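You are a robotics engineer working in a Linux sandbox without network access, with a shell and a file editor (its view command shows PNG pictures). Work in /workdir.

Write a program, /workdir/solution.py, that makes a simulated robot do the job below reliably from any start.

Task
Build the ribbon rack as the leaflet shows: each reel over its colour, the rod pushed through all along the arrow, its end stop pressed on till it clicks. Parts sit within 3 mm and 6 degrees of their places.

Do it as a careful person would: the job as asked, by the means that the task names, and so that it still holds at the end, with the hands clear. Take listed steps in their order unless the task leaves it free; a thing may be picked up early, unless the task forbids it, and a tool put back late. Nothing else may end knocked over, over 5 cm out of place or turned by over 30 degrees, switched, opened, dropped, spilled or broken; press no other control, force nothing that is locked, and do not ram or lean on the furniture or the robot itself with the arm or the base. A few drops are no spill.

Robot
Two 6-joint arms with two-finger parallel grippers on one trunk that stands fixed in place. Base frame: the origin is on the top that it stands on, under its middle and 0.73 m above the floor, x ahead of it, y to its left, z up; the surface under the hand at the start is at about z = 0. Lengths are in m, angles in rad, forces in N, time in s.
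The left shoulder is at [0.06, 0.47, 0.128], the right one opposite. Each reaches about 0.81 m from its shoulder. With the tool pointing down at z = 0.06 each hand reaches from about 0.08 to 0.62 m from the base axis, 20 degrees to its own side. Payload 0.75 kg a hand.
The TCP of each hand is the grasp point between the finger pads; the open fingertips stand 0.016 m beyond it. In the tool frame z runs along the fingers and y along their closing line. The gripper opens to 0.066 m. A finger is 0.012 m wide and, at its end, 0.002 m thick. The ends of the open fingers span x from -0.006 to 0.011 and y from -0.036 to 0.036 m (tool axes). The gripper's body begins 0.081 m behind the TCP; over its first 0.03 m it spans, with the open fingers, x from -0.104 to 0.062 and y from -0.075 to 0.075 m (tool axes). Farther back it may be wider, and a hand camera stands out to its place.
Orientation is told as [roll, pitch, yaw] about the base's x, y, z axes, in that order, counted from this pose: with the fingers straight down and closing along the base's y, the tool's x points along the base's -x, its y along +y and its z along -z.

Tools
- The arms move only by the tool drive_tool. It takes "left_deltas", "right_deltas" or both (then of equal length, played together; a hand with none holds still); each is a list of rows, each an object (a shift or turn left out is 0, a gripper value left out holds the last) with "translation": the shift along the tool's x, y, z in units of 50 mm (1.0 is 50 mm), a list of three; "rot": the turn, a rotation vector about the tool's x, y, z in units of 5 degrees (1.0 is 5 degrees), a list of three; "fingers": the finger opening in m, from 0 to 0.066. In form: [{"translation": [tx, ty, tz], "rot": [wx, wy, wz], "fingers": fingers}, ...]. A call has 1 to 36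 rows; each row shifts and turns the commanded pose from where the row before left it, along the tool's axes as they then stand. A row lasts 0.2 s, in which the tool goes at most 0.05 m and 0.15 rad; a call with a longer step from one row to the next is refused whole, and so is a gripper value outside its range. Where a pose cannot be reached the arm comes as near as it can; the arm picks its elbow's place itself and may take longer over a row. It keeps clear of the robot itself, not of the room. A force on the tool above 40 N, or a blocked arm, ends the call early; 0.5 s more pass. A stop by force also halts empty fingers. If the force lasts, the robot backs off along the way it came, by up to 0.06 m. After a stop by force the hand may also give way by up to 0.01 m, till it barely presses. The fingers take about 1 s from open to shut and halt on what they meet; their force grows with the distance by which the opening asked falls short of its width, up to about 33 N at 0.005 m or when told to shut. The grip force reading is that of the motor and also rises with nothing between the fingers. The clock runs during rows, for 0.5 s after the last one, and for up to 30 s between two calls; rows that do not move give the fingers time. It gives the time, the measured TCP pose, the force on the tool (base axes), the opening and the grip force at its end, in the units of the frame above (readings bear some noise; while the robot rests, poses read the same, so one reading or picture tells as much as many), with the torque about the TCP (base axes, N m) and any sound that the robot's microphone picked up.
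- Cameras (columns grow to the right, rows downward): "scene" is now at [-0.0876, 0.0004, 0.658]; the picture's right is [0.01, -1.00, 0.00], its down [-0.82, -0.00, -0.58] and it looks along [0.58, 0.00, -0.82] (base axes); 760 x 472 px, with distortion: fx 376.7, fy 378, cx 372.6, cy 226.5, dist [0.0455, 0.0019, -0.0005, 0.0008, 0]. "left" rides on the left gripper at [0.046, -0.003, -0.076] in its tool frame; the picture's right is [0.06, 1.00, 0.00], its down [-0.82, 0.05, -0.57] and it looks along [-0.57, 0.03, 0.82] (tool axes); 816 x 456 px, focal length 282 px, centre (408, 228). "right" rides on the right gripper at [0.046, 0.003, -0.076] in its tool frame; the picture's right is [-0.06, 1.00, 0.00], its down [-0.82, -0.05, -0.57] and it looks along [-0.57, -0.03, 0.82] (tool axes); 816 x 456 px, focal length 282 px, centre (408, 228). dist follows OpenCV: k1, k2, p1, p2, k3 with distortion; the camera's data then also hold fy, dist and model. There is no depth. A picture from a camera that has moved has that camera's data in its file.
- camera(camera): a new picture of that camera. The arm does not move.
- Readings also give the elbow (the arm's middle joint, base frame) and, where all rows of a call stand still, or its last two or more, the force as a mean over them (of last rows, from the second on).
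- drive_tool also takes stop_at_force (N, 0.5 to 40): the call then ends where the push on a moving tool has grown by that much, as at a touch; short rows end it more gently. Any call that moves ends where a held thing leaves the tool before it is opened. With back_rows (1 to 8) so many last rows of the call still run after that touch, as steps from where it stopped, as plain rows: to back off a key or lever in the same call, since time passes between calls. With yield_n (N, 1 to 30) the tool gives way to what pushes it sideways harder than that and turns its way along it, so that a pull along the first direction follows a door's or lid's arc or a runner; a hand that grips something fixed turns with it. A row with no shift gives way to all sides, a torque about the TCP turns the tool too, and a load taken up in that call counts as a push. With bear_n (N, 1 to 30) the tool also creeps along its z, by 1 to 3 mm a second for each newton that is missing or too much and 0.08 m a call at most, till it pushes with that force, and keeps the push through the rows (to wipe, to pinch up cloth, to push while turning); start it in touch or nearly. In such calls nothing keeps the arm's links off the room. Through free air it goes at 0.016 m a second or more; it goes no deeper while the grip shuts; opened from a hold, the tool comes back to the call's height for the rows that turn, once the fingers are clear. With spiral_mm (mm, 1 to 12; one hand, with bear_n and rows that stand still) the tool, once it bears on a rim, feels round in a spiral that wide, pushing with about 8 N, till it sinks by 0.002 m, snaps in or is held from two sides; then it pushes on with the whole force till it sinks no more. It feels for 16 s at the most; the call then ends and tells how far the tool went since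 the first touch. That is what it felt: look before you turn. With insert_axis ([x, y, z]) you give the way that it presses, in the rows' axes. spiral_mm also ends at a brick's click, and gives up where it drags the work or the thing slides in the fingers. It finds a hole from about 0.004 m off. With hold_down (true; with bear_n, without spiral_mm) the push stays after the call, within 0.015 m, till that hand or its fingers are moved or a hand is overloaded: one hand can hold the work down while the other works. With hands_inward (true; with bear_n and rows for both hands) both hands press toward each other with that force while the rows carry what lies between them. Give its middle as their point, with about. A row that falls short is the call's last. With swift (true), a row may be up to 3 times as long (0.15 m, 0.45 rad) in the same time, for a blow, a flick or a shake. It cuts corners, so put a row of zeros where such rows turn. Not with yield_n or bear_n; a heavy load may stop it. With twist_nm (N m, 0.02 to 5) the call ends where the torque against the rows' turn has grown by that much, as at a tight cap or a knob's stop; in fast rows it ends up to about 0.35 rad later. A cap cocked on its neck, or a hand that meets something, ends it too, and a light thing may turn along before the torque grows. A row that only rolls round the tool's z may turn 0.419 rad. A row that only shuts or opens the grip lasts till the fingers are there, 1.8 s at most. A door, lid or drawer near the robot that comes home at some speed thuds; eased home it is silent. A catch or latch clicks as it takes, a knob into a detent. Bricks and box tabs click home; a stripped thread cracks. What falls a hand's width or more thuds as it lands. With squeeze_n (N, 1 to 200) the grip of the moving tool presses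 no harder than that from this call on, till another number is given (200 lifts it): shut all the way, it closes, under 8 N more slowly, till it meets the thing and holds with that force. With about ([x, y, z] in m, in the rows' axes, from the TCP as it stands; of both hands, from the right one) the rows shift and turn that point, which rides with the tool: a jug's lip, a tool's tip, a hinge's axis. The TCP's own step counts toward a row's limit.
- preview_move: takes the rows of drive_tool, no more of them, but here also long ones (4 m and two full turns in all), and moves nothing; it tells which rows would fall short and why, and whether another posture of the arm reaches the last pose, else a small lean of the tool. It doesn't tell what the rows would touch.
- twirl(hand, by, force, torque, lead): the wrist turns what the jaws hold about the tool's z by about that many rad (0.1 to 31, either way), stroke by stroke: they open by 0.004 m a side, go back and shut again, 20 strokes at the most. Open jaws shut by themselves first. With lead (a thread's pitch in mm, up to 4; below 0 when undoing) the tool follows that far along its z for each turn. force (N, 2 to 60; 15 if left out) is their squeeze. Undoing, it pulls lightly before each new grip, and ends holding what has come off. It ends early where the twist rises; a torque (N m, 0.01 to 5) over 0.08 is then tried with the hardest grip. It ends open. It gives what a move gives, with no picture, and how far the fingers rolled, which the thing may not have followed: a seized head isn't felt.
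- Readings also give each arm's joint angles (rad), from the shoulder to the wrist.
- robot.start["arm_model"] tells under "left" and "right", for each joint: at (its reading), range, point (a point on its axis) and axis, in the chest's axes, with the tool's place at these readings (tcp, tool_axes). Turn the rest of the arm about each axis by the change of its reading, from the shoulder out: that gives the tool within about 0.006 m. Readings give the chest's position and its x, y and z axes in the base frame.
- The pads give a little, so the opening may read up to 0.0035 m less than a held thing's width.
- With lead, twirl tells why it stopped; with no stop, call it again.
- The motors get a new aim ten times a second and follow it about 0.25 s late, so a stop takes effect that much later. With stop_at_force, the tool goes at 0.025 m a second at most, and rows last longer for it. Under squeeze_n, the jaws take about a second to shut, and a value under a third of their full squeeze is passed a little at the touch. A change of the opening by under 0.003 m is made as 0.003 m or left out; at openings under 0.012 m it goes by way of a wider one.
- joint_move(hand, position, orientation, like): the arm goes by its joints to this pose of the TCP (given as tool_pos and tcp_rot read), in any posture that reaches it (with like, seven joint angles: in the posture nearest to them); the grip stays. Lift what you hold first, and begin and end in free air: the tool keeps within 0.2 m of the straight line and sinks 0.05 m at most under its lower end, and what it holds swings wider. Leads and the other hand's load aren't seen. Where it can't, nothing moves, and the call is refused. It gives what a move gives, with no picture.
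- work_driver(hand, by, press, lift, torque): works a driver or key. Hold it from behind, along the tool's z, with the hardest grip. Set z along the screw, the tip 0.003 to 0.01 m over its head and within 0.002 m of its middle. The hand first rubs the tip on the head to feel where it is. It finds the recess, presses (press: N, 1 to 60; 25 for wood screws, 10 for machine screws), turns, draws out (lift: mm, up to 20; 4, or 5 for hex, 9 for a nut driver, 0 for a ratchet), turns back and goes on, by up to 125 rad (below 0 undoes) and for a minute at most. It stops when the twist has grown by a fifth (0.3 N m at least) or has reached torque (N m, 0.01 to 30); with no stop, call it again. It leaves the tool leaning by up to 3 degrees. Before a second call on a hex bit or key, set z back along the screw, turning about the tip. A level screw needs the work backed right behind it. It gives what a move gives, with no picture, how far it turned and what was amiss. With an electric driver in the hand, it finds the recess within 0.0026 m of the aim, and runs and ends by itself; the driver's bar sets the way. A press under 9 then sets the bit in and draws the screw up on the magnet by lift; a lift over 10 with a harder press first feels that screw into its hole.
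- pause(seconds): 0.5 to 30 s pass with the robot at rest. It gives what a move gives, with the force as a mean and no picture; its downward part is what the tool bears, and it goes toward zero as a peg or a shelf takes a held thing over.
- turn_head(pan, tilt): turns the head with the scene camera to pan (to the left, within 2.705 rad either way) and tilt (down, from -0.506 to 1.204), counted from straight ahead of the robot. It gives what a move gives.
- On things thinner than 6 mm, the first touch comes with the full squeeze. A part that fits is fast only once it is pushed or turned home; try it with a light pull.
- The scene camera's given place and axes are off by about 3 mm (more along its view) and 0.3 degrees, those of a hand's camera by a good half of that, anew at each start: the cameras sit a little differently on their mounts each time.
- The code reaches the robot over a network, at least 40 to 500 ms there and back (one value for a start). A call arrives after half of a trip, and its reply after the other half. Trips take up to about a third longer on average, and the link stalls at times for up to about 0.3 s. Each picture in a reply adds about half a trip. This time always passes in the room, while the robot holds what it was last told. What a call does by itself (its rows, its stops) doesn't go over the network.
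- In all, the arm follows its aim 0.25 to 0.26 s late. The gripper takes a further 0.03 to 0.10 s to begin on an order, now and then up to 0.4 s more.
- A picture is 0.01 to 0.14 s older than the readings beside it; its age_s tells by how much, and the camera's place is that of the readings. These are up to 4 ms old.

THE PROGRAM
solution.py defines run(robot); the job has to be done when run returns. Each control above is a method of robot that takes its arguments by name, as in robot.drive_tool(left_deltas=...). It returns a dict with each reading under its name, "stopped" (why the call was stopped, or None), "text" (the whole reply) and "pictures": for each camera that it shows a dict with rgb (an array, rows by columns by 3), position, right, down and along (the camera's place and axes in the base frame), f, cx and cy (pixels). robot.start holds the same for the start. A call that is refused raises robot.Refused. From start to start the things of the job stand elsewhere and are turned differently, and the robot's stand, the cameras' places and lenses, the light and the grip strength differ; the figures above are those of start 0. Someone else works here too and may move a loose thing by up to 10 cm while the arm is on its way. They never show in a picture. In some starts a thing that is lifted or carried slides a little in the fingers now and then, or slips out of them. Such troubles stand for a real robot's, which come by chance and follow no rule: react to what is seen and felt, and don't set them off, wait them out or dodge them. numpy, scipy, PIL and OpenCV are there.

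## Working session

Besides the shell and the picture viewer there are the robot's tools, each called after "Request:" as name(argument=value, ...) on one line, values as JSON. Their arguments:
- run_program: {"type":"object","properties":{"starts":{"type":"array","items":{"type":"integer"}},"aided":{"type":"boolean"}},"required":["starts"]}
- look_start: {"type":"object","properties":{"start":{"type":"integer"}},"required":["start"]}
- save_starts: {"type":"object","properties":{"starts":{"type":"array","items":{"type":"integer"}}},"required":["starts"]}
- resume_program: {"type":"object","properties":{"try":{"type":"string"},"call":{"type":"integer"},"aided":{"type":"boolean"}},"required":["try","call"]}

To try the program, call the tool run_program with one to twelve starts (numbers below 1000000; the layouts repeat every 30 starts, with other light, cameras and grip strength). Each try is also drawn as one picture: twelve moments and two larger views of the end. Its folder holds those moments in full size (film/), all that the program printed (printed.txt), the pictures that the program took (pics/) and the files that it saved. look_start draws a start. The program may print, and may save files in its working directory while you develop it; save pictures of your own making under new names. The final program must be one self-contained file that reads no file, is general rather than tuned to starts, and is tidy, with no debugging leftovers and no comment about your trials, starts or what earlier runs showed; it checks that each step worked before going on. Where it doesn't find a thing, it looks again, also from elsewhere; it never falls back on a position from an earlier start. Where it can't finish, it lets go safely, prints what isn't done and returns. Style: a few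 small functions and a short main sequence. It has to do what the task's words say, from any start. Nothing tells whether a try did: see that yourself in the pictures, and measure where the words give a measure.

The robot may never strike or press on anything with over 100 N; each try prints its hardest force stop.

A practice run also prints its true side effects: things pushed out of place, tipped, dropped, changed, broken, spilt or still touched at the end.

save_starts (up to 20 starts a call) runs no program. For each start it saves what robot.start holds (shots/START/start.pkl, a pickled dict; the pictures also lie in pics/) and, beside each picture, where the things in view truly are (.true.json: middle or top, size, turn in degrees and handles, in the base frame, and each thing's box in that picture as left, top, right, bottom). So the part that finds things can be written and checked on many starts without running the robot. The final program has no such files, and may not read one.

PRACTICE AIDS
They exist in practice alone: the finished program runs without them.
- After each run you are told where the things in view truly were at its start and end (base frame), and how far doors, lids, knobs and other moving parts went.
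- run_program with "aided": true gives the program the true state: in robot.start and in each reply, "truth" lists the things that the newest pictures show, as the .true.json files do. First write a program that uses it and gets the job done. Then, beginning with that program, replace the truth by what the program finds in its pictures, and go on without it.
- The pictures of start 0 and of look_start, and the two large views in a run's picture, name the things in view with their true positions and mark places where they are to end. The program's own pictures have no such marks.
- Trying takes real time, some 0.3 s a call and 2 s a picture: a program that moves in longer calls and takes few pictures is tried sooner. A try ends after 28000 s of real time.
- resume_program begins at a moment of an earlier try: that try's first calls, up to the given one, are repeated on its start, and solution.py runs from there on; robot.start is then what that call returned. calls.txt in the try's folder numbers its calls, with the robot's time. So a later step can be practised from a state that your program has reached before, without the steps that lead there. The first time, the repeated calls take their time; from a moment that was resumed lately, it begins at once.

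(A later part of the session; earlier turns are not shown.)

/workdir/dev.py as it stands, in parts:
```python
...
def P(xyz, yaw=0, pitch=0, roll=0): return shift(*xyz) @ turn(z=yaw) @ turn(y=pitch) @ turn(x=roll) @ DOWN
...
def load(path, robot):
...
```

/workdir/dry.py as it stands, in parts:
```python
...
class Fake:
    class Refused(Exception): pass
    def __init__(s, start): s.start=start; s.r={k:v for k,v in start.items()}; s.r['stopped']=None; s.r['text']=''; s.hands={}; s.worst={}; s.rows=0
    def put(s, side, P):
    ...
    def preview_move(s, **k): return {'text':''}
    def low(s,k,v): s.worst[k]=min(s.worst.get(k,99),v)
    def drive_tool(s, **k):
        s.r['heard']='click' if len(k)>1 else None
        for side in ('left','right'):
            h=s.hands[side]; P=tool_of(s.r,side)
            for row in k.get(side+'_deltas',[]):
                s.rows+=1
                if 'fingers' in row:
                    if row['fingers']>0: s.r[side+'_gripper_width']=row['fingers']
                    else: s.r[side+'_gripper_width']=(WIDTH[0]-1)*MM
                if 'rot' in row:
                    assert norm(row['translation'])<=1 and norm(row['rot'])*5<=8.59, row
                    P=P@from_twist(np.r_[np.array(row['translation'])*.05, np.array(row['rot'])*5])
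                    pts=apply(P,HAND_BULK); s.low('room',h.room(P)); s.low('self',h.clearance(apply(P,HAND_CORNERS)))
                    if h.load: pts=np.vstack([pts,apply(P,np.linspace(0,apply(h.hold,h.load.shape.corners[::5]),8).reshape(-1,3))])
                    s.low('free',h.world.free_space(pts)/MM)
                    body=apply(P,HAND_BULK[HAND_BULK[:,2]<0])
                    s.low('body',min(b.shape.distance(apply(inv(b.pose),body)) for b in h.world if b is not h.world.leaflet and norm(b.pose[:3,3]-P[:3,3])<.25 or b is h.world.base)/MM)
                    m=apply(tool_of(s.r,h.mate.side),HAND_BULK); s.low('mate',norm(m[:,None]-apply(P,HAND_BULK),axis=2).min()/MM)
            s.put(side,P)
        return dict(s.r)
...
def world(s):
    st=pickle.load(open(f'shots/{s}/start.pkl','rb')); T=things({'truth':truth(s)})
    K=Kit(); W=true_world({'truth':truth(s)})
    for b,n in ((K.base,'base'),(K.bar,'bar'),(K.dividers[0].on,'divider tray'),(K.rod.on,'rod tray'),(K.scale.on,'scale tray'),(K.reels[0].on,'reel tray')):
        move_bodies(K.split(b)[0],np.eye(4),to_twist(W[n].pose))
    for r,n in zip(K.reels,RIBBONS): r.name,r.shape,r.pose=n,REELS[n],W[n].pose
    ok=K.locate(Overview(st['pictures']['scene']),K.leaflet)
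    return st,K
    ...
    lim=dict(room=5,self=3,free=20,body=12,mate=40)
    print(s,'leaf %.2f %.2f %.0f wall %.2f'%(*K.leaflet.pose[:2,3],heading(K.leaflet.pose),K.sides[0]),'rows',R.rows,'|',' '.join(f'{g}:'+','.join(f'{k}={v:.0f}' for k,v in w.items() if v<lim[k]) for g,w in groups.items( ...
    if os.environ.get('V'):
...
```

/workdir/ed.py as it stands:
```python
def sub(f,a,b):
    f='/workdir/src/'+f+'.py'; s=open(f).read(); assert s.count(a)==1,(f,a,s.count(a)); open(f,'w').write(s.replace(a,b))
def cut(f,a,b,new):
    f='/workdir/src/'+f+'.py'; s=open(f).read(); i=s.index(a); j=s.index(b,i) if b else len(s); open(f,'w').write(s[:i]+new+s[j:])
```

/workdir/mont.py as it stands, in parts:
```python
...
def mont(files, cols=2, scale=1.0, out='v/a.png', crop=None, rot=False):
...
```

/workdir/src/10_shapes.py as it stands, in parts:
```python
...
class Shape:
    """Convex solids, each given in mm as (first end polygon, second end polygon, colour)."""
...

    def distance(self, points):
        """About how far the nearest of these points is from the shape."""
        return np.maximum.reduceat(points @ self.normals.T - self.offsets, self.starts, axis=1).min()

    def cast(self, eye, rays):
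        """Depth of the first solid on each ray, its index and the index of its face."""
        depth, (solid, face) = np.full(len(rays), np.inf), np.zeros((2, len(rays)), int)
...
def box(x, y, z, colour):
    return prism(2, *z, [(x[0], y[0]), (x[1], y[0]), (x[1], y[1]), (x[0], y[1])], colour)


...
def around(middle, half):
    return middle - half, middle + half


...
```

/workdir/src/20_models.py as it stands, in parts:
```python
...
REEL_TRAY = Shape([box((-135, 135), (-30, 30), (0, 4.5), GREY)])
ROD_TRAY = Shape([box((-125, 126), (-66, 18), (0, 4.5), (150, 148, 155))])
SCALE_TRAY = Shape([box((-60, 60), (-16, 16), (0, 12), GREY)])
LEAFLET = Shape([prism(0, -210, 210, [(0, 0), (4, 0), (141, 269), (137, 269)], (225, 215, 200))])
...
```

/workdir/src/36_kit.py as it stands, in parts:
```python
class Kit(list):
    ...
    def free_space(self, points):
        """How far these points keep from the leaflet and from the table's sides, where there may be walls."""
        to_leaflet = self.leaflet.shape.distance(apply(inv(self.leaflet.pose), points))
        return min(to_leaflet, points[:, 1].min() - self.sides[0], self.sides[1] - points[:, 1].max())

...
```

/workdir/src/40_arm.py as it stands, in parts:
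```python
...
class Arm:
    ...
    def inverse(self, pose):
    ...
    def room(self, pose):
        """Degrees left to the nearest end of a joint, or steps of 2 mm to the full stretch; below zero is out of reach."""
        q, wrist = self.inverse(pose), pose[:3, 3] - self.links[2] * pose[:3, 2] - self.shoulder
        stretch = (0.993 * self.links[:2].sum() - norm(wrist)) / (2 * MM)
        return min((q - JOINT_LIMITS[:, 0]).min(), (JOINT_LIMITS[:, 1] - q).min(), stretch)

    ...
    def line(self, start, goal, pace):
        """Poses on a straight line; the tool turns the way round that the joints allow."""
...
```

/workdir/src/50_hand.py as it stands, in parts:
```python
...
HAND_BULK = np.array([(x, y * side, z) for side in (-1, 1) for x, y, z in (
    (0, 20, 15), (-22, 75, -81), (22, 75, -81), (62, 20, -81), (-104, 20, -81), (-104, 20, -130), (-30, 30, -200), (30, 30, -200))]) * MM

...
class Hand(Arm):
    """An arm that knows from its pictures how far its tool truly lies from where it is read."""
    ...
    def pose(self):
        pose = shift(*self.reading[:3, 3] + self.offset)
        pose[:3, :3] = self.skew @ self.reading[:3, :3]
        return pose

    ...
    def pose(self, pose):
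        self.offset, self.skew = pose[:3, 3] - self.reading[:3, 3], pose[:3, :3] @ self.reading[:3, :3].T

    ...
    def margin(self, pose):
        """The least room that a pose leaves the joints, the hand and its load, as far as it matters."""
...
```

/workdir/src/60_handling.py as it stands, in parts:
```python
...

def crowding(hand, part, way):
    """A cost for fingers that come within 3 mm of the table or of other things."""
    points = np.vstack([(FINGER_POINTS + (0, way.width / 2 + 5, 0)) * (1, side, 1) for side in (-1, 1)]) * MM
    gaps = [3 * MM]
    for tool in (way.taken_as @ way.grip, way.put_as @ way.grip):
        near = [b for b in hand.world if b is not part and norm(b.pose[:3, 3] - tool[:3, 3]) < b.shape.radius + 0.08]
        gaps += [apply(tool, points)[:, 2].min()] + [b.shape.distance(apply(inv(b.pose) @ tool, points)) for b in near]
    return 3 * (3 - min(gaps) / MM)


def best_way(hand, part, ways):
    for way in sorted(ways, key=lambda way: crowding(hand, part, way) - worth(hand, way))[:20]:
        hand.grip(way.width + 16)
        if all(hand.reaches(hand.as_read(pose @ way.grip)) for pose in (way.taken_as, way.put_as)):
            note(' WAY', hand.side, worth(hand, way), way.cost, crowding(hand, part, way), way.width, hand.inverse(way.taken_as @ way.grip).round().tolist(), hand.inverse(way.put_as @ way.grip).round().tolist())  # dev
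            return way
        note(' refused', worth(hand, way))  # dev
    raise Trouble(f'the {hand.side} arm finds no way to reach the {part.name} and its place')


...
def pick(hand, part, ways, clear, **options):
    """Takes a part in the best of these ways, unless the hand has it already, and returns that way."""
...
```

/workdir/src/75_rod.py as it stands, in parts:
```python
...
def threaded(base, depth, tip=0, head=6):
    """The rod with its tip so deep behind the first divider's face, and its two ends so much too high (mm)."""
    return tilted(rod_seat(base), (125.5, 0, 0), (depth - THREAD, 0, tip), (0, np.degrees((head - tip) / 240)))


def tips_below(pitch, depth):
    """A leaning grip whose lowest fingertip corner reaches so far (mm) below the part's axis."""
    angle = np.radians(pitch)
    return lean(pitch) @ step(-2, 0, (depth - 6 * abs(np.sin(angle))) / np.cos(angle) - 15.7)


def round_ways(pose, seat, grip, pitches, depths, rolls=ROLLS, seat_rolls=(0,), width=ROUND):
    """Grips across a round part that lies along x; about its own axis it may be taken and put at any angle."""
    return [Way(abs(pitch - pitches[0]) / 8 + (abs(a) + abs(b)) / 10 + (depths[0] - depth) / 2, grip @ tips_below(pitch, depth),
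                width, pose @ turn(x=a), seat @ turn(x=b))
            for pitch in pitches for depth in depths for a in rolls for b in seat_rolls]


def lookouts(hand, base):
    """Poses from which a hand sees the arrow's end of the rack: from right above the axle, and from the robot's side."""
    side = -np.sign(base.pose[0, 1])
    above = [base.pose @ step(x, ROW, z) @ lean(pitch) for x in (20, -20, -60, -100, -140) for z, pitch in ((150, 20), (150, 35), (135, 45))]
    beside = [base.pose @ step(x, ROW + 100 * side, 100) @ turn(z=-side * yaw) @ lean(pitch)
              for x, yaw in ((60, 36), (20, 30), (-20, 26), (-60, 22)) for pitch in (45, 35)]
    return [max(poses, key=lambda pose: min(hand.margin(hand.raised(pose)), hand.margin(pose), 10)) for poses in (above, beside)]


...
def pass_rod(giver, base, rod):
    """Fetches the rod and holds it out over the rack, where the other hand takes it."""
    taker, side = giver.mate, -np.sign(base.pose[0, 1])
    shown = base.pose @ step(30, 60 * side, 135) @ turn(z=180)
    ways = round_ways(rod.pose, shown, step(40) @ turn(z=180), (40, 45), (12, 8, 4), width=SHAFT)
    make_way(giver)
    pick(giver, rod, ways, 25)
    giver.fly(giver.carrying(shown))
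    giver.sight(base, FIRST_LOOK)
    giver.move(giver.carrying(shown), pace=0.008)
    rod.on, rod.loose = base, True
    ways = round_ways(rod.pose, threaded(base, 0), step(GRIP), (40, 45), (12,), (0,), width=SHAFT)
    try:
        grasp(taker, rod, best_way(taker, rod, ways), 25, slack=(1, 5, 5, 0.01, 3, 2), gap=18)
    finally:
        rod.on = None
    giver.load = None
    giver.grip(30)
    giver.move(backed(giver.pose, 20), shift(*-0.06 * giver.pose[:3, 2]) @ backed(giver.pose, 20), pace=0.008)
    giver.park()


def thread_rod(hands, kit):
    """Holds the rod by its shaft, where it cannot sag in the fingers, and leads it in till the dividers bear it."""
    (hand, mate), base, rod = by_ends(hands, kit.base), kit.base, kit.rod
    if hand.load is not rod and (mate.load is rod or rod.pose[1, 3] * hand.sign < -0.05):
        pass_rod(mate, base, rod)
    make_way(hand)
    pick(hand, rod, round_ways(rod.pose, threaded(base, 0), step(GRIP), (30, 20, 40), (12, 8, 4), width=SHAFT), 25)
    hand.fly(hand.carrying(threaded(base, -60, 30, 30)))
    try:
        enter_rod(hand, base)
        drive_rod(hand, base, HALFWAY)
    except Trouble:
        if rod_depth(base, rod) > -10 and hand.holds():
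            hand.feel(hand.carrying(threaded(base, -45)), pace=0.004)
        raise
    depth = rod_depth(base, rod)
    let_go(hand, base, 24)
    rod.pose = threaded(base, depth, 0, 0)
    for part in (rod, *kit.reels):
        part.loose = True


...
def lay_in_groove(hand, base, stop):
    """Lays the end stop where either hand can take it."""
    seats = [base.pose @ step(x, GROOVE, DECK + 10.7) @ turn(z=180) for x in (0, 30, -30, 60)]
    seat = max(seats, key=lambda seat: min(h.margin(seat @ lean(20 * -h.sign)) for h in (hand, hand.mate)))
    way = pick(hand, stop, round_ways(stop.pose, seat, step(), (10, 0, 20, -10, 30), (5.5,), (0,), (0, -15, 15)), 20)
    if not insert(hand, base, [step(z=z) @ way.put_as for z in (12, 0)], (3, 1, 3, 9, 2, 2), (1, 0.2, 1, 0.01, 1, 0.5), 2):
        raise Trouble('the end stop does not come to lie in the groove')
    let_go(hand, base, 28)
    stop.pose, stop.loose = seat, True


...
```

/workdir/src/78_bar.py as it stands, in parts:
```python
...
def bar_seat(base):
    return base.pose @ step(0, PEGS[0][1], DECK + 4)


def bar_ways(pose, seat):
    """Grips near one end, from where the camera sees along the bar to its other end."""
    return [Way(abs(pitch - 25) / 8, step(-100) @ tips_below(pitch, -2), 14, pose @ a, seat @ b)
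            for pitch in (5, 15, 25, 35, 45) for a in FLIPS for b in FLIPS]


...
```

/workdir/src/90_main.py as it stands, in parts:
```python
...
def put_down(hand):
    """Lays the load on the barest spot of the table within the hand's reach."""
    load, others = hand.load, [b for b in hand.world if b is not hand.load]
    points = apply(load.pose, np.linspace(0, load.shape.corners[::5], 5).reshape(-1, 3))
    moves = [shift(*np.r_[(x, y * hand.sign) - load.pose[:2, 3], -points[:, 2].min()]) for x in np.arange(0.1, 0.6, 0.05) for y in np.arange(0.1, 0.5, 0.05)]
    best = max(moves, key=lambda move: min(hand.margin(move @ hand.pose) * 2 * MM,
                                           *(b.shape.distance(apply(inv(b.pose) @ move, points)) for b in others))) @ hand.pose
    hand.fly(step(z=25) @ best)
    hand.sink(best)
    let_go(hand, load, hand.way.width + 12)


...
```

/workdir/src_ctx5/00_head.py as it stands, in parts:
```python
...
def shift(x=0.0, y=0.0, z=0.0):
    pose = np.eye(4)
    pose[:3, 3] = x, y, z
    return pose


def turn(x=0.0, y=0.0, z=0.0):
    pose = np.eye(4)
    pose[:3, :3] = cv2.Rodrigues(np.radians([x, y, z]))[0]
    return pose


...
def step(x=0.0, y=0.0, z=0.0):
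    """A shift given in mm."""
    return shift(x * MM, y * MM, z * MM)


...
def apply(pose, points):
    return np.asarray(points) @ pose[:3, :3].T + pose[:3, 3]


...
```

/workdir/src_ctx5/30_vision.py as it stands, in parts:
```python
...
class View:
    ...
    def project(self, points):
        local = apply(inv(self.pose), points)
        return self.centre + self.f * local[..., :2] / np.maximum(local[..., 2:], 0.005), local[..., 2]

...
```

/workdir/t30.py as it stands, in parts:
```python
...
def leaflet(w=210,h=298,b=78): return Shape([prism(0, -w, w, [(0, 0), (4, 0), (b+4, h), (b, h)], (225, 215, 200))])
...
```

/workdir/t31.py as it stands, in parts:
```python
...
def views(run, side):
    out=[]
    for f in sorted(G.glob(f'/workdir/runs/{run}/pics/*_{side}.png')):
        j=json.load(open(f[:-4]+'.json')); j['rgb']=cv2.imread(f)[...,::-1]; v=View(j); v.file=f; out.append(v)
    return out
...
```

```bash
cd /workdir; python3 - <<'E'
s=open('dry.py').read()
s=s.replace("""    def low(s,k,v): s.worst[k]=min(s.worst.get(k,99),v)""","""    def low(s,k,v,info=''):
        if v<s.worst.get(k,99): s.worst[k]=v; s.info[(id(s.worst),k)]=info""").replace("s.rows=0","s.rows=0; s.info={}")
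s=s.replace("s.low('room',h.room(P));","s.low('room',h.room(P),'%s q%s z%.0f'%(side[0],h.inverse(P).round().astype(int).tolist(),P[2,3]/MM));")
s=s.replace("""s.low('body',min(b.shape.distance(apply(inv(b.pose),body)) for b in h.world if b is not h.world.leaflet and norm(b.pose[:3,3]-P[:3,3])<.25 or b is h.world.base)/MM)""","""d,n=min((b.shape.distance(apply(inv(b.pose),body)),b.name) for b in h.world if b is not h.world.leaflet and norm(b.pose[:3,3]-P[:3,3])<.25 or b is h.world.base); s.low('body',d/MM,'%s %s lean%.0f z%.0f'%(side[0],n,np.degrees(np.arccos(-P[2,2])),P[2,3]/MM))""")
s=s.replace("f'{k}={v:.0f}' for k,v","f'{k}={v:.0f}({R.info[(id(w),k)]})' for k,v")
open('dry.py','w').write(s)
E
(python3 dry.py 0 5 13 14 15 > /tmp/a.txt 2>&1 & python3 dry.py 16 19 20 21 3 > /tmp/b.txt 2>&1; wait); cat /tmp/a.txt /tmp/b.txt | sort -n | cut -c1-300; V=1 python3 dry.py 14 | tail -4;  V=1 python3 dry.py 21 | tail -7
```

```text
  d,n=min((b.shape.distance(apply(inv(b.pose),body)),b.name) for b in h.world if b is not h.world.leaflet and norm(b.pose[:3,3]-P[:3,3])<.25 or b is h.world.base); s.low('body',d/MM,'%s %s lean%.0f z%.0f'%(side[0],n,np.degrees(np.arccos(-P[2,2])),P[2,3]/MM))
  d,n=min((b.shape.distance(apply(inv(b.pose),body)),b.name) for b in h.world if b is not h.world.leaflet and norm(b.pose[:3,3]-P[:3,3])<.25 or b is h.world.base); s.low('body',d/MM,'%s %s lean%.0f z%.0f'%(side[0],n,np.degrees(np.arccos(-P[2,2])),P[2,3]/MM))
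/workdir/dry.py:34: RuntimeWarning: invalid value encountered in arccos
/workdir/dry.py:34: RuntimeWarning: invalid value encountered in arccos
0 leaf 0.49 0.12 -90 wall -0.60 rows 2625 | div:body=3(l purple reel lean30 z42) | fly 1 13s
3 leaf 0.53 -0.05 -90 wall -0.66 rows 2847 | div:room=3(l q[-52, 59, 21, 11, 88, -23] z143),body=8(l purple reel lean30 z47) threa:body=8(r rod lean30 z91) end:body=10(l red reel lean40 z42),free=11() | fly 1 16s
5 leaf 0.53 -0.03 -91 wall -0.60 rows 2248 | div:room=-0(l q[-70, 66, 13, 28, 79, -44] z143) | fly 1 13s
13 leaf 0.51 0.02 -96 wall -0.61 rows 3376 | div:room=5(l q[-61, 58, 24, 16, 98, -68] z143),self=1() guide:body=-0(r guide bar lean26 z125) | fly 1 17s
14 leaf 0.42 -0.12 -91 wall -0.64 rows 3738 | threa:room=-1(l q[-63, 9, 125, -40, 11, 48] z63),body=1(r rod lean25 z198),mate=38() end:body=-3(l rod lean39 z235),free=-5() | fly 0 16s
14 threading the rod TROUBLE the left arm cannot reach [0.225 0.059 0.061]
15 leaf 0.48 -0.05 -93 wall -0.61 rows 3283 | threa:free=5() pushi:mate=40() guide:body=2(r rod lean25 z20) scale:body=12(l scale lean13 z84) | fly 1 16s
16 leaf 0.48 -0.04 -90 wall -0.65 rows 3098 | div:room=-1(l q[-71, 68, 10, 31, 85, -53] z143) threa:body=6(r rod lean30 z91) | fly 0 17s
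19 leaf 0.51 -0.01 -95 wall -0.60 rows 3111 | guide:body=-4(r guide bar lean26 z125) | fly 1 15s
20 leaf 0.50 0.07 -91 wall -0.59 rows 3006 | div:body=1(l divider lean35 z119) | fly 1 15s
21 leaf 0.47 -0.19 -79 wall -0.65 rows 3294 | guide:self=-6() | fly 2 17s
PLAN purple reel [('left', 16, 80)]
 WAY left 16.0 0.0 5.7 24 [-28.0, 0.0, 124.0, 9.0, 38.0, -25.0] [-62.0, 44.0, 59.0, -18.0, 82.0, 106.0]
 WAY right 14.5 1.5 0.0 9.8 [59.0, 19.0, 124.0, -15.0, 77.0, 144.0] [52.0, 10.0, 107.0, 45.0, 46.0, -80.0]
 WAY left 1.9 0.0 0.0 9.8 [-73.0, 17.0, 98.0, -3.0, 25.0, 4.0] [-57.0, -8.0, 142.0, -53.0, 14.0, 66.0]
 WAY right 16.0 0.0 0.0 21.6 [33.0, 22.0, 104.0, 38.0, 43.0, -82.0] [33.0, 22.0, 104.0, 38.0, 43.0, -82.0]
PLAN guide bar [('left', -2, 0)]
 WAY left -4.2 1.2 3.0 14 [-90.0, 54.0, 54.0, -2.0, 57.0, 8.0] [-55.0, 36.0, 81.0, -11.0, 51.0, 41.0]
  FLY left -4.9 -6.4 -6.2 -10.3 -16.2 -12.2 -21.3 -10.7 -7.7 -15.4 -20.0 -16.6 -24.9
  FLY left -4.9 -6.5 -5.8 -6.4 -16.2 -12.2 -21.3 -10.7 -7.7 -15.4 -20.0 -16.6 -24.9
PLAN scale [('left', 16, 0)]
 WAY left 14.8 1.2 3.0 3 [-69.0, 45.0, 67.0, -3.0, 64.0, 31.0] [-61.0, 42.0, 70.0, -3.0, 63.0, 30.0]/workdir/dry.py:34: RuntimeWarning: invalid value encountered in arccos
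  d,n=min((b.shape.distance(apply(inv(b.pose),body)),b.name) for b in h.world if b is not h.world.leaflet and norm(b.pose[:3,3]-P[:3,3])<.25 or b is h.world.base); s.low('body',d/MM,'%s %s lean%.0f z%.0f'%(side[0],n,np.degrees(np.arccos(-P[2,2])),P[2,3]/MM))
/workdir/dry.py:34: RuntimeWarning: invalid value encountered in arccos
  d,n=min((b.shape.distance(apply(inv(b.pose),body)),b.name) for b in h.world if b is not h.world.leaflet and norm(b.pose[:3,3]-P[:3,3])<.25 or b is h.world.base); s.low('body',d/MM,'%s %s lean%.0f z%.0f'%(side[0],n,np.degrees(np.arccos(-P[2,2])),P[2,3]/MM))
```

```bash
cd /workdir; cat t18.py | head -30; python3 - <<'E'
from t31 import *
from t18 import ortho
import t31
K,hands,_=pickle.load(open('runs/042_start62/rod.state','rb')); h=hands[1]
S=pickle.load(open('runs/044_start62/sights.pkl','rb')); V=[]
for v in views('044_start62','right'):
    r=v.pose@inv(h.mount); m=[s for s in S if norm(s[2][:3,3]-r[:3,3])<1e-6]
    if m: v.pose=m[0][3]@h.eye; v.raw=v.rgb; V.append(v)
print([v.file for v in V])
tray=K.rod.on.pose
ims=[]
for v in V[:4]:
    a=np.uint8(v.rgb)[...,::-1].copy()
    for x in (-75,75):
        sh=Shape([box((x-5,x+5),(-10,10),(4.5,25),GREY)])
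        for e in sh.ends:
            p=v.project(apply(tray,e))[0]; cv2.line(a,*[tuple(np.int32(q*16)) for q in p],(0,255,255),1,cv2.LINE_AA,4)
    ims.append(np.vstack([a[:300,250:570],np.uint8(v.rgb)[:300,250:570,::-1]]))
mont(ims,4,1.5)
E
```

```text
from dev import *
def ortho(view, frame, x, y, s=12):
    gx, gy = np.meshgrid(np.arange(x[0]*s, x[1]*s)/s, np.arange(y[1]*s, y[0]*s, -1)/s)
    p = view.project(apply(frame, np.stack([gx, gy, 0*gx], -1)*MM))[0]
    a = cv2.remap(view.raw if hasattr(view,'raw') else view.rgb, np.float32(p), None, cv2.INTER_CUBIC)
    a = np.uint8(np.clip(255*(np.maximum(a,0)/np.percentile(a,99))**.7,0,255))[..., ::-1].copy()
    for k in range(int(np.ceil(y[0]/5))*5, y[1], 5):
        r=int((y[1]-k)*s); cv2.line(a,(0,r),(14,r),(255,255,0)); cv2.line(a,(a.shape[1]//2-3,r),(a.shape[1]//2+3,r),(255,255,0)); cv2.putText(a,str(k),(16,r+4),0,.4,(255,255,0))
    for k in range(int(np.ceil(x[0]/5))*5, x[1], 5):
        c=int((k-x[0])*s); cv2.line(a,(c,0),(c,14),(255,255,0)); cv2.putText(a,str(k),(c-6,26),0,.4,(255,255,0))
    return a
if __name__=='__main__':
    out=[]
    for n in 'ab':
        h,v=pickle.load(open(f'runs/027_start19/{n}.view','rb')); base=h.world[0]
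        out.append(ortho(v, base.pose@step(106,ROW,DECK)@turn(z=90)@turn(x=90), (-30,30),(-3,62),9))
    for n,yaw in (('c',90),('d',50)):
        h,v=pickle.load(open(f'runs/027_start19/{n}.view','rb')); base=h.world[0]
        out.append(ortho(v, base.pose@step(115,-28,DECK)@turn(z=yaw)@turn(x=90), (-9,9),(-5,27),18)[:585])
    H=max(o.shape[0] for o in out)
    cv2.imwrite('v/a.png',np.hstack([np.pad(o,((0,H-o.shape[0]),(0,4),(0,0))) for o in out]))
['/workdir/runs/044_start62/pics/460_right.png', '/workdir/runs/044_start62/pics/462_right.png', '/workdir/runs/044_start62/pics/482_right.png', '/workdir/runs/044_start62/pics/484_right.png']
```

View /workdir/v/a.png

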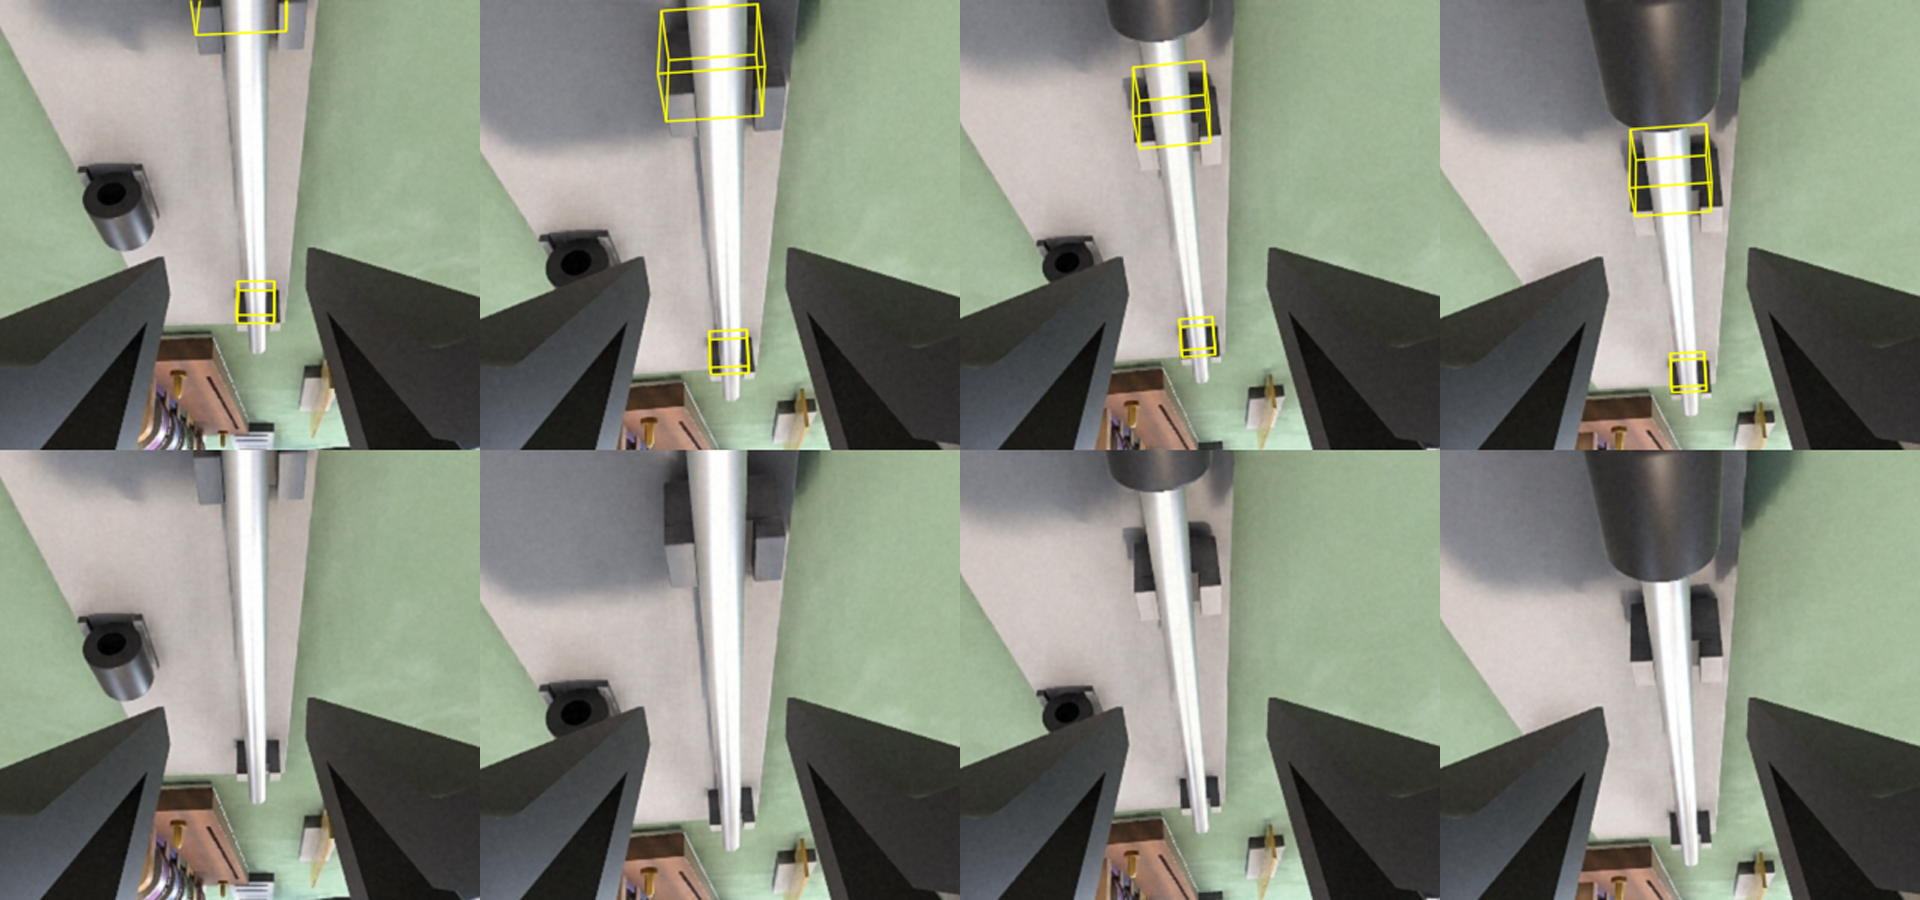

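```bash
cd /workdir; python3 - <<'E'
from ed import *
sub('20_models',"ROD_TRAY = Shape([box((-125, 126), (-66, 18), (0, 4.5), (150, 148, 155))])","""ROD_TRAY = Shape([box((-125, 126), (-66, 18), (0, 4.5), (150, 148, 155))]
                 + [box(around(x, 5), around(y, 2.5), (4.5, 29.5), GREY) for x in (-75, 75) for y in (-8.5, 8.5)])""")
cut('60_handling',"def crowding(","def best_way",'''def crowding(hand, part, way):
    """A cost for fingers that come within 3 mm of the table or of other things, and for the hand within 12 mm."""
    fingers = np.vstack([(FINGER_POINTS + (0, way.width / 2 + 5, 0)) * (1, side, 1) for side in (-1, 1)]) * MM
    gaps = [3 * MM]
    for tool in (way.taken_as @ way.grip, way.put_as @ way.grip):
        near = [b for b in hand.world if b is not part and norm(b.pose[:3, 3] - tool[:3, 3]) < b.shape.radius + 0.13]
        for points, spare in ((apply(tool, fingers), 0), (apply(tool, HAND_BULK), 9 * MM)):
            gaps += [gap - spare for gap in (points[:, 2].min(), *(b.distance(points) for b in near))]
    return 3 * (3 - min(gaps) / MM)


''')
sub('10_shapes',"""    def distance(self, points):
        \"\"\"About how far the nearest of these points is from the shape.\"\"\"
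        return np.maximum.reduceat(points @ self.normals.T - self.offsets, self.starts, axis=1).min()

""","")
open('src/10_shapes.py','a').write('''
    def distance(self, points):
        """About how far the nearest of these points is from the body."""
        beyond = apply(inv(self.pose), points) @ self.shape.normals.T - self.shape.offsets
        return np.maximum.reduceat(beyond, self.shape.starts, axis=1).min()
''')
sub('36_kit',"""        to_leaflet = self.leaflet.shape.distance(apply(inv(self.leaflet.pose), points))
        return min(to_leaflet, points""","""        return min(self.leaflet.distance(points), points""")
sub('90_main',"b.shape.distance(apply(inv(b.pose) @ move, points))","b.distance(apply(move, points))")
sub('50_hand',"(0, 20, 15), (-22, 75, -81)","(-22, 75, -81)")
cut('75_rod',"def round_ways(","def lookouts",'''def round_ways(pose, seat, grip, pitches, depths, rolls=ROLLS, seat_rolls=(0,), width=ROUND):
    """Grips across a round part that lies along x; the hand may lean aside by any of the rolls to take it and to put it."""
    return [Way(abs(pitch - pitches[0]) / 8 + (abs(a) + abs(b)) / 10 + (depths[0] - depth) / 2,
                turn(x=b) @ grip @ tips_below(pitch, depth), width, pose @ turn(x=a - b), seat)
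            for pitch in pitches for depth in depths for a in rolls for b in seat_rolls]


def threading_ways(hand, base, *choices):
    """Grips on the rod's shaft, dearer where they leave the hand little room at either end of its stroke."""
    ways = round_ways(hand.world.rod.pose, threaded(base, 0), step(GRIP), *choices, (0, -15, 15), SHAFT)
    rooms = [min(hand.margin(threaded(base, depth) @ way.grip) for depth in (-60, HALFWAY)) for way in ways]
    return [way._replace(cost=way.cost + max(10 - room, 0)) for way, room in zip(ways, rooms)]


''')
sub('75_rod',"step(40) @ turn(z=180), (40, 45), (12, 8, 4), width=SHAFT)","step(38) @ turn(z=180), (45,), (10, 7, 4), width=SHAFT)")
sub('75_rod',"ways = round_ways(rod.pose, threaded(base, 0), step(GRIP), (40, 45), (12,), (0,), width=SHAFT)","ways = threading_ways(taker, base, (33, 28, 40), (12,), (0, -15, 15))")
sub('75_rod',"round_ways(rod.pose, threaded(base, 0), step(GRIP), (30, 20, 40), (12, 8, 4), width=SHAFT)","threading_ways(hand, base, (28, 18, 38), (12, 8, 4), ROLLS)")
sub('75_rod',"    way = pick(hand, stop, round_ways(stop.pose, seat, step(), (10","    pick(hand, stop, round_ways(stop.pose, seat, step(), (10")
sub('75_rod',"[step(z=z) @ way.put_as for z in (12, 0)]","[step(z=z) @ seat for z in (12, 0)]")
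sub('78_bar',"""    return [Way(abs(pitch - 25) / 8, step(-100) @ tips_below(pitch, -2), 14, pose @ a, seat @ b)
            for pitch in (5, 15, 25, 35, 45) for a in FLIPS for b in FLIPS]""","""    return [Way(abs(pitch - 25) / 8 + (x + 100) / 8, step(x) @ tips_below(pitch, -2), 14, pose @ a, seat @ b)
            for x in (-100, -60) for pitch in range(-5, 46, 10) for a in FLIPS for b in FLIPS]""")
s=open('dry.py').read()
s=s.replace("b.shape.distance(apply(inv(b.pose),body))","b.distance(body)").replace("if b is not h.world.leaflet and norm","if b is not h.world.leaflet and b is not h.load and norm").replace("np.arccos(-P[2,2])","np.arccos(min(-P[2,2],1))")
open('dry.py','w').write(s)
E
cat > t32.py <<'E'
from dry import *
st,K=world(21); R=Fake(st); hands=[Hand(R,side,K) for side in ('left','right')]; h=hands[1]
for w in bar_ways(K.bar.pose, bar_seat(K.base)):
    P=w.taken_as@w.grip; Q=w.put_as@w.grip
    if h.margin(P)>-3: print(w.cost, P[:3,3], 'lean %.0f'%np.degrees(np.arccos(-P[2,2])), [round(h.margin(shift(z=z)@p)) for p in (P,Q) for z in (0,.095)], h.inverse(P).round(), h.inverse(Q).round(), round(crowding(h,K.bar,w)))
E
python3 t32.py; (python3 dry.py 0 12 14 15 > /tmp/a.txt 2>&1 & python3 dry.py 21 3 29 > /tmp/b.txt 2>&1; wait); cat /tmp/a.txt /tmp/b.txt | sort -n | cut -c1-300
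```

```text
3.75 [ 0.054 -0.121  0.018] lean 5 [0, 0, 16, 3] [  91.   20.  111.   -1.   44. -171.] [ 63.  58.  41.   2.  77. 152.] 2
3.75 [ 0.054 -0.121  0.018] lean 5 [0, 0, 16, 16] [  91.   20.  111.   -1.   44. -171.] [ 53.  32.  88.  -3.  65. -35.] 2
3.75 [ 0.03  -0.313  0.018] lean 5 [7, 16, 16, 3] [ 99.  -6. 142.   2.  49.  15.] [ 63.  58.  41.   2.  77. 152.] 2
3.75 [ 0.03  -0.313  0.018] lean 5 [7, 16, 16, 16] [ 99.  -6. 142.   2.  49.  15.] [ 53.  32.  88.  -3.  65. -35.] 2
2.5 [ 0.054 -0.118  0.018] lean 5 [-2, -2, 0, -13] [  91.   26.  102.    1.   57. -173.] [ 65.  72.  13.  -2.  99. 154.] 3
2.5 [ 0.054 -0.118  0.018] lean 5 [-2, -2, 16, 16] [  91.   26.  102.    1.   57. -173.] [ 50.  27.  95.   4.  54. -43.] 3
2.5 [ 0.03  -0.316  0.018] lean 5 [-1, 15, 0, -13] [103. -15. 148.  -3.  42.  22.] [ 65.  72.  13.  -2.  99. 154.] 3
2.5 [ 0.03  -0.316  0.018] lean 5 [-1, 15, 16, 16] [103. -15. 148.  -3.  42.  22.] [ 50.  27.  95.   4.  54. -43.] 3
8.75 [ 0.049 -0.161  0.018] lean 5 [2, 1, 16, 16] [  93.   14.  119.   -1.   41. -169.] [ 61.  50.  56.   3.  70. 150.] 2
8.75 [ 0.049 -0.161  0.018] lean 5 [2, 1, 16, 16] [  93.   14.  119.   -1.   41. -169.] [ 56.  37.  79.  -3.  69. -33.] 2
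8.75 [ 0.035 -0.273  0.018] lean 5 [16, 16, 16, 16] [ 96.   2. 135.   2.  49.  12.] [ 61.  50.  56.   3.  70. 150.] 2
8.75 [ 0.035 -0.273  0.018] lean 5 [16, 16, 16, 16] [ 96.   2. 135.   2.  49.  12.] [ 56.  37.  79.  -3.  69. -33.] 2
7.5 [ 0.049 -0.158  0.018] lean 5 [-1, -1, 16, 4] [  91.   20.  111.    1.   54. -172.] [ 63.  58.  42.  -2.  85. 153.] 3
7.5 [ 0.049 -0.158  0.018] lean 5 [-1, -1, 16, 16] [  91.   20.  111.    1.   54. -172.] [ 53.  32.  87.   4.  57. -39.] 3
7.5 [ 0.035 -0.276  0.018] lean 5 [16, 16, 16, 4] [ 99.  -6. 141.  -2.  39.  17.] [ 63.  58.  42.  -2.  85. 153.] 3
7.5 [ 0.035 -0.276  0.018] lean 5 [16, 16, 16, 16] [ 99.  -6. 141.  -2.  39.  17.] [ 53.  32.  87.   4.  57. -39.] 3
6.25 [ 0.05  -0.154  0.019] lean 15 [-3, -2, 1, -11] [  91.   26.  103.    2.   66. -174.] [ 64.  71.  18.  -7. 105. 153.] 3
6.25 [ 0.05  -0.154  0.019] lean 15 [-3, -2, 16, 16] [  91.   26.  103.    2.   66. -174.] [ 50.  27.  95.  13.  47. -48.] 3
6.25 [ 0.034 -0.28   0.019] lean 15 [12, 16, 1, -11] [103. -13. 148. -10.  31.  28.] [ 64.  71.  18.  -7. 105. 153.] 3
6.25 [ 0.034 -0.28   0.019] lean 15 [12, 16, 16, 16] [103. -13. 148. -10.  31.  28.] [ 50.  27.  95.  13.  47. -48.] 3
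5.0 [ 0.034 -0.283  0.02 ] lean 25 [5, 16, -14, -25] [110. -19. 155. -28.  24.  51.] [ 66.  81.   0. -12. 122. 152.] 3
5.0 [ 0.034 -0.283  0.02 ] lean 25 [5, 16, 16, 16] [110. -19. 155. -28.  24.  51.] [ 46.  24. 102.  28.  38. -64.] 3
6.25 [ 0.033 -0.288  0.019] lean 35 [-2, 13, -28, -37] [121. -22. 162. -62.  23.  92.] [ 67.  83.   0. -17. 129. 150.] 3
6.25 [ 0.033 -0.288  0.019] lean 35 [-2, 13, 16, 16] [121. -22. 162. -62.  23.  92.] [ 42.  23. 109.  50.  33. -87.] 3
0 leaf 0.49 0.12 -90 wall -0.60 rows 2624 |  | fly 1 15s
3 leaf 0.53 -0.05 -90 wall -0.66 rows 2751 | div:room=3(l q[-52, 59, 21, 11, 88, -23] z143) end:free=11() | fly 1 13s
12 leaf 0.51 -0.10 -92 wall -0.66 rows 3600 | div:room=4(l q[-70, 61, 23, 35, 94, -77] z143) threa:room=3(r q[49, 17, 69, 10, 120, 68] z263),body=11(r scale lean47 z37),mate=40() scale:room=3(r q[41, 60, 21, 4, 109, -59] z136) | fly 0 15s
14 leaf 0.42 -0.12 -91 wall -0.64 rows 4242 | threa:mate=34() | fly 0 16s
14 scale TROUBLE the right arm cannot reach [0.308 0.027 0.136]
15 leaf 0.48 -0.05 -93 wall -0.61 rows 3216 | threa:mate=26() pushi:mate=23() | fly 0 14s
21 leaf 0.47 -0.19 -79 wall -0.65 rows 3353 |  | fly 0 16s
29 leaf 0.47 -0.10 -91 wall -0.65 rows 3244 | div:room=3(l q[-69, 62, 21, 34, 89, -68] z143),body=11(l green reel lean30 z55) threa:self=2() | fly 0 12s
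```

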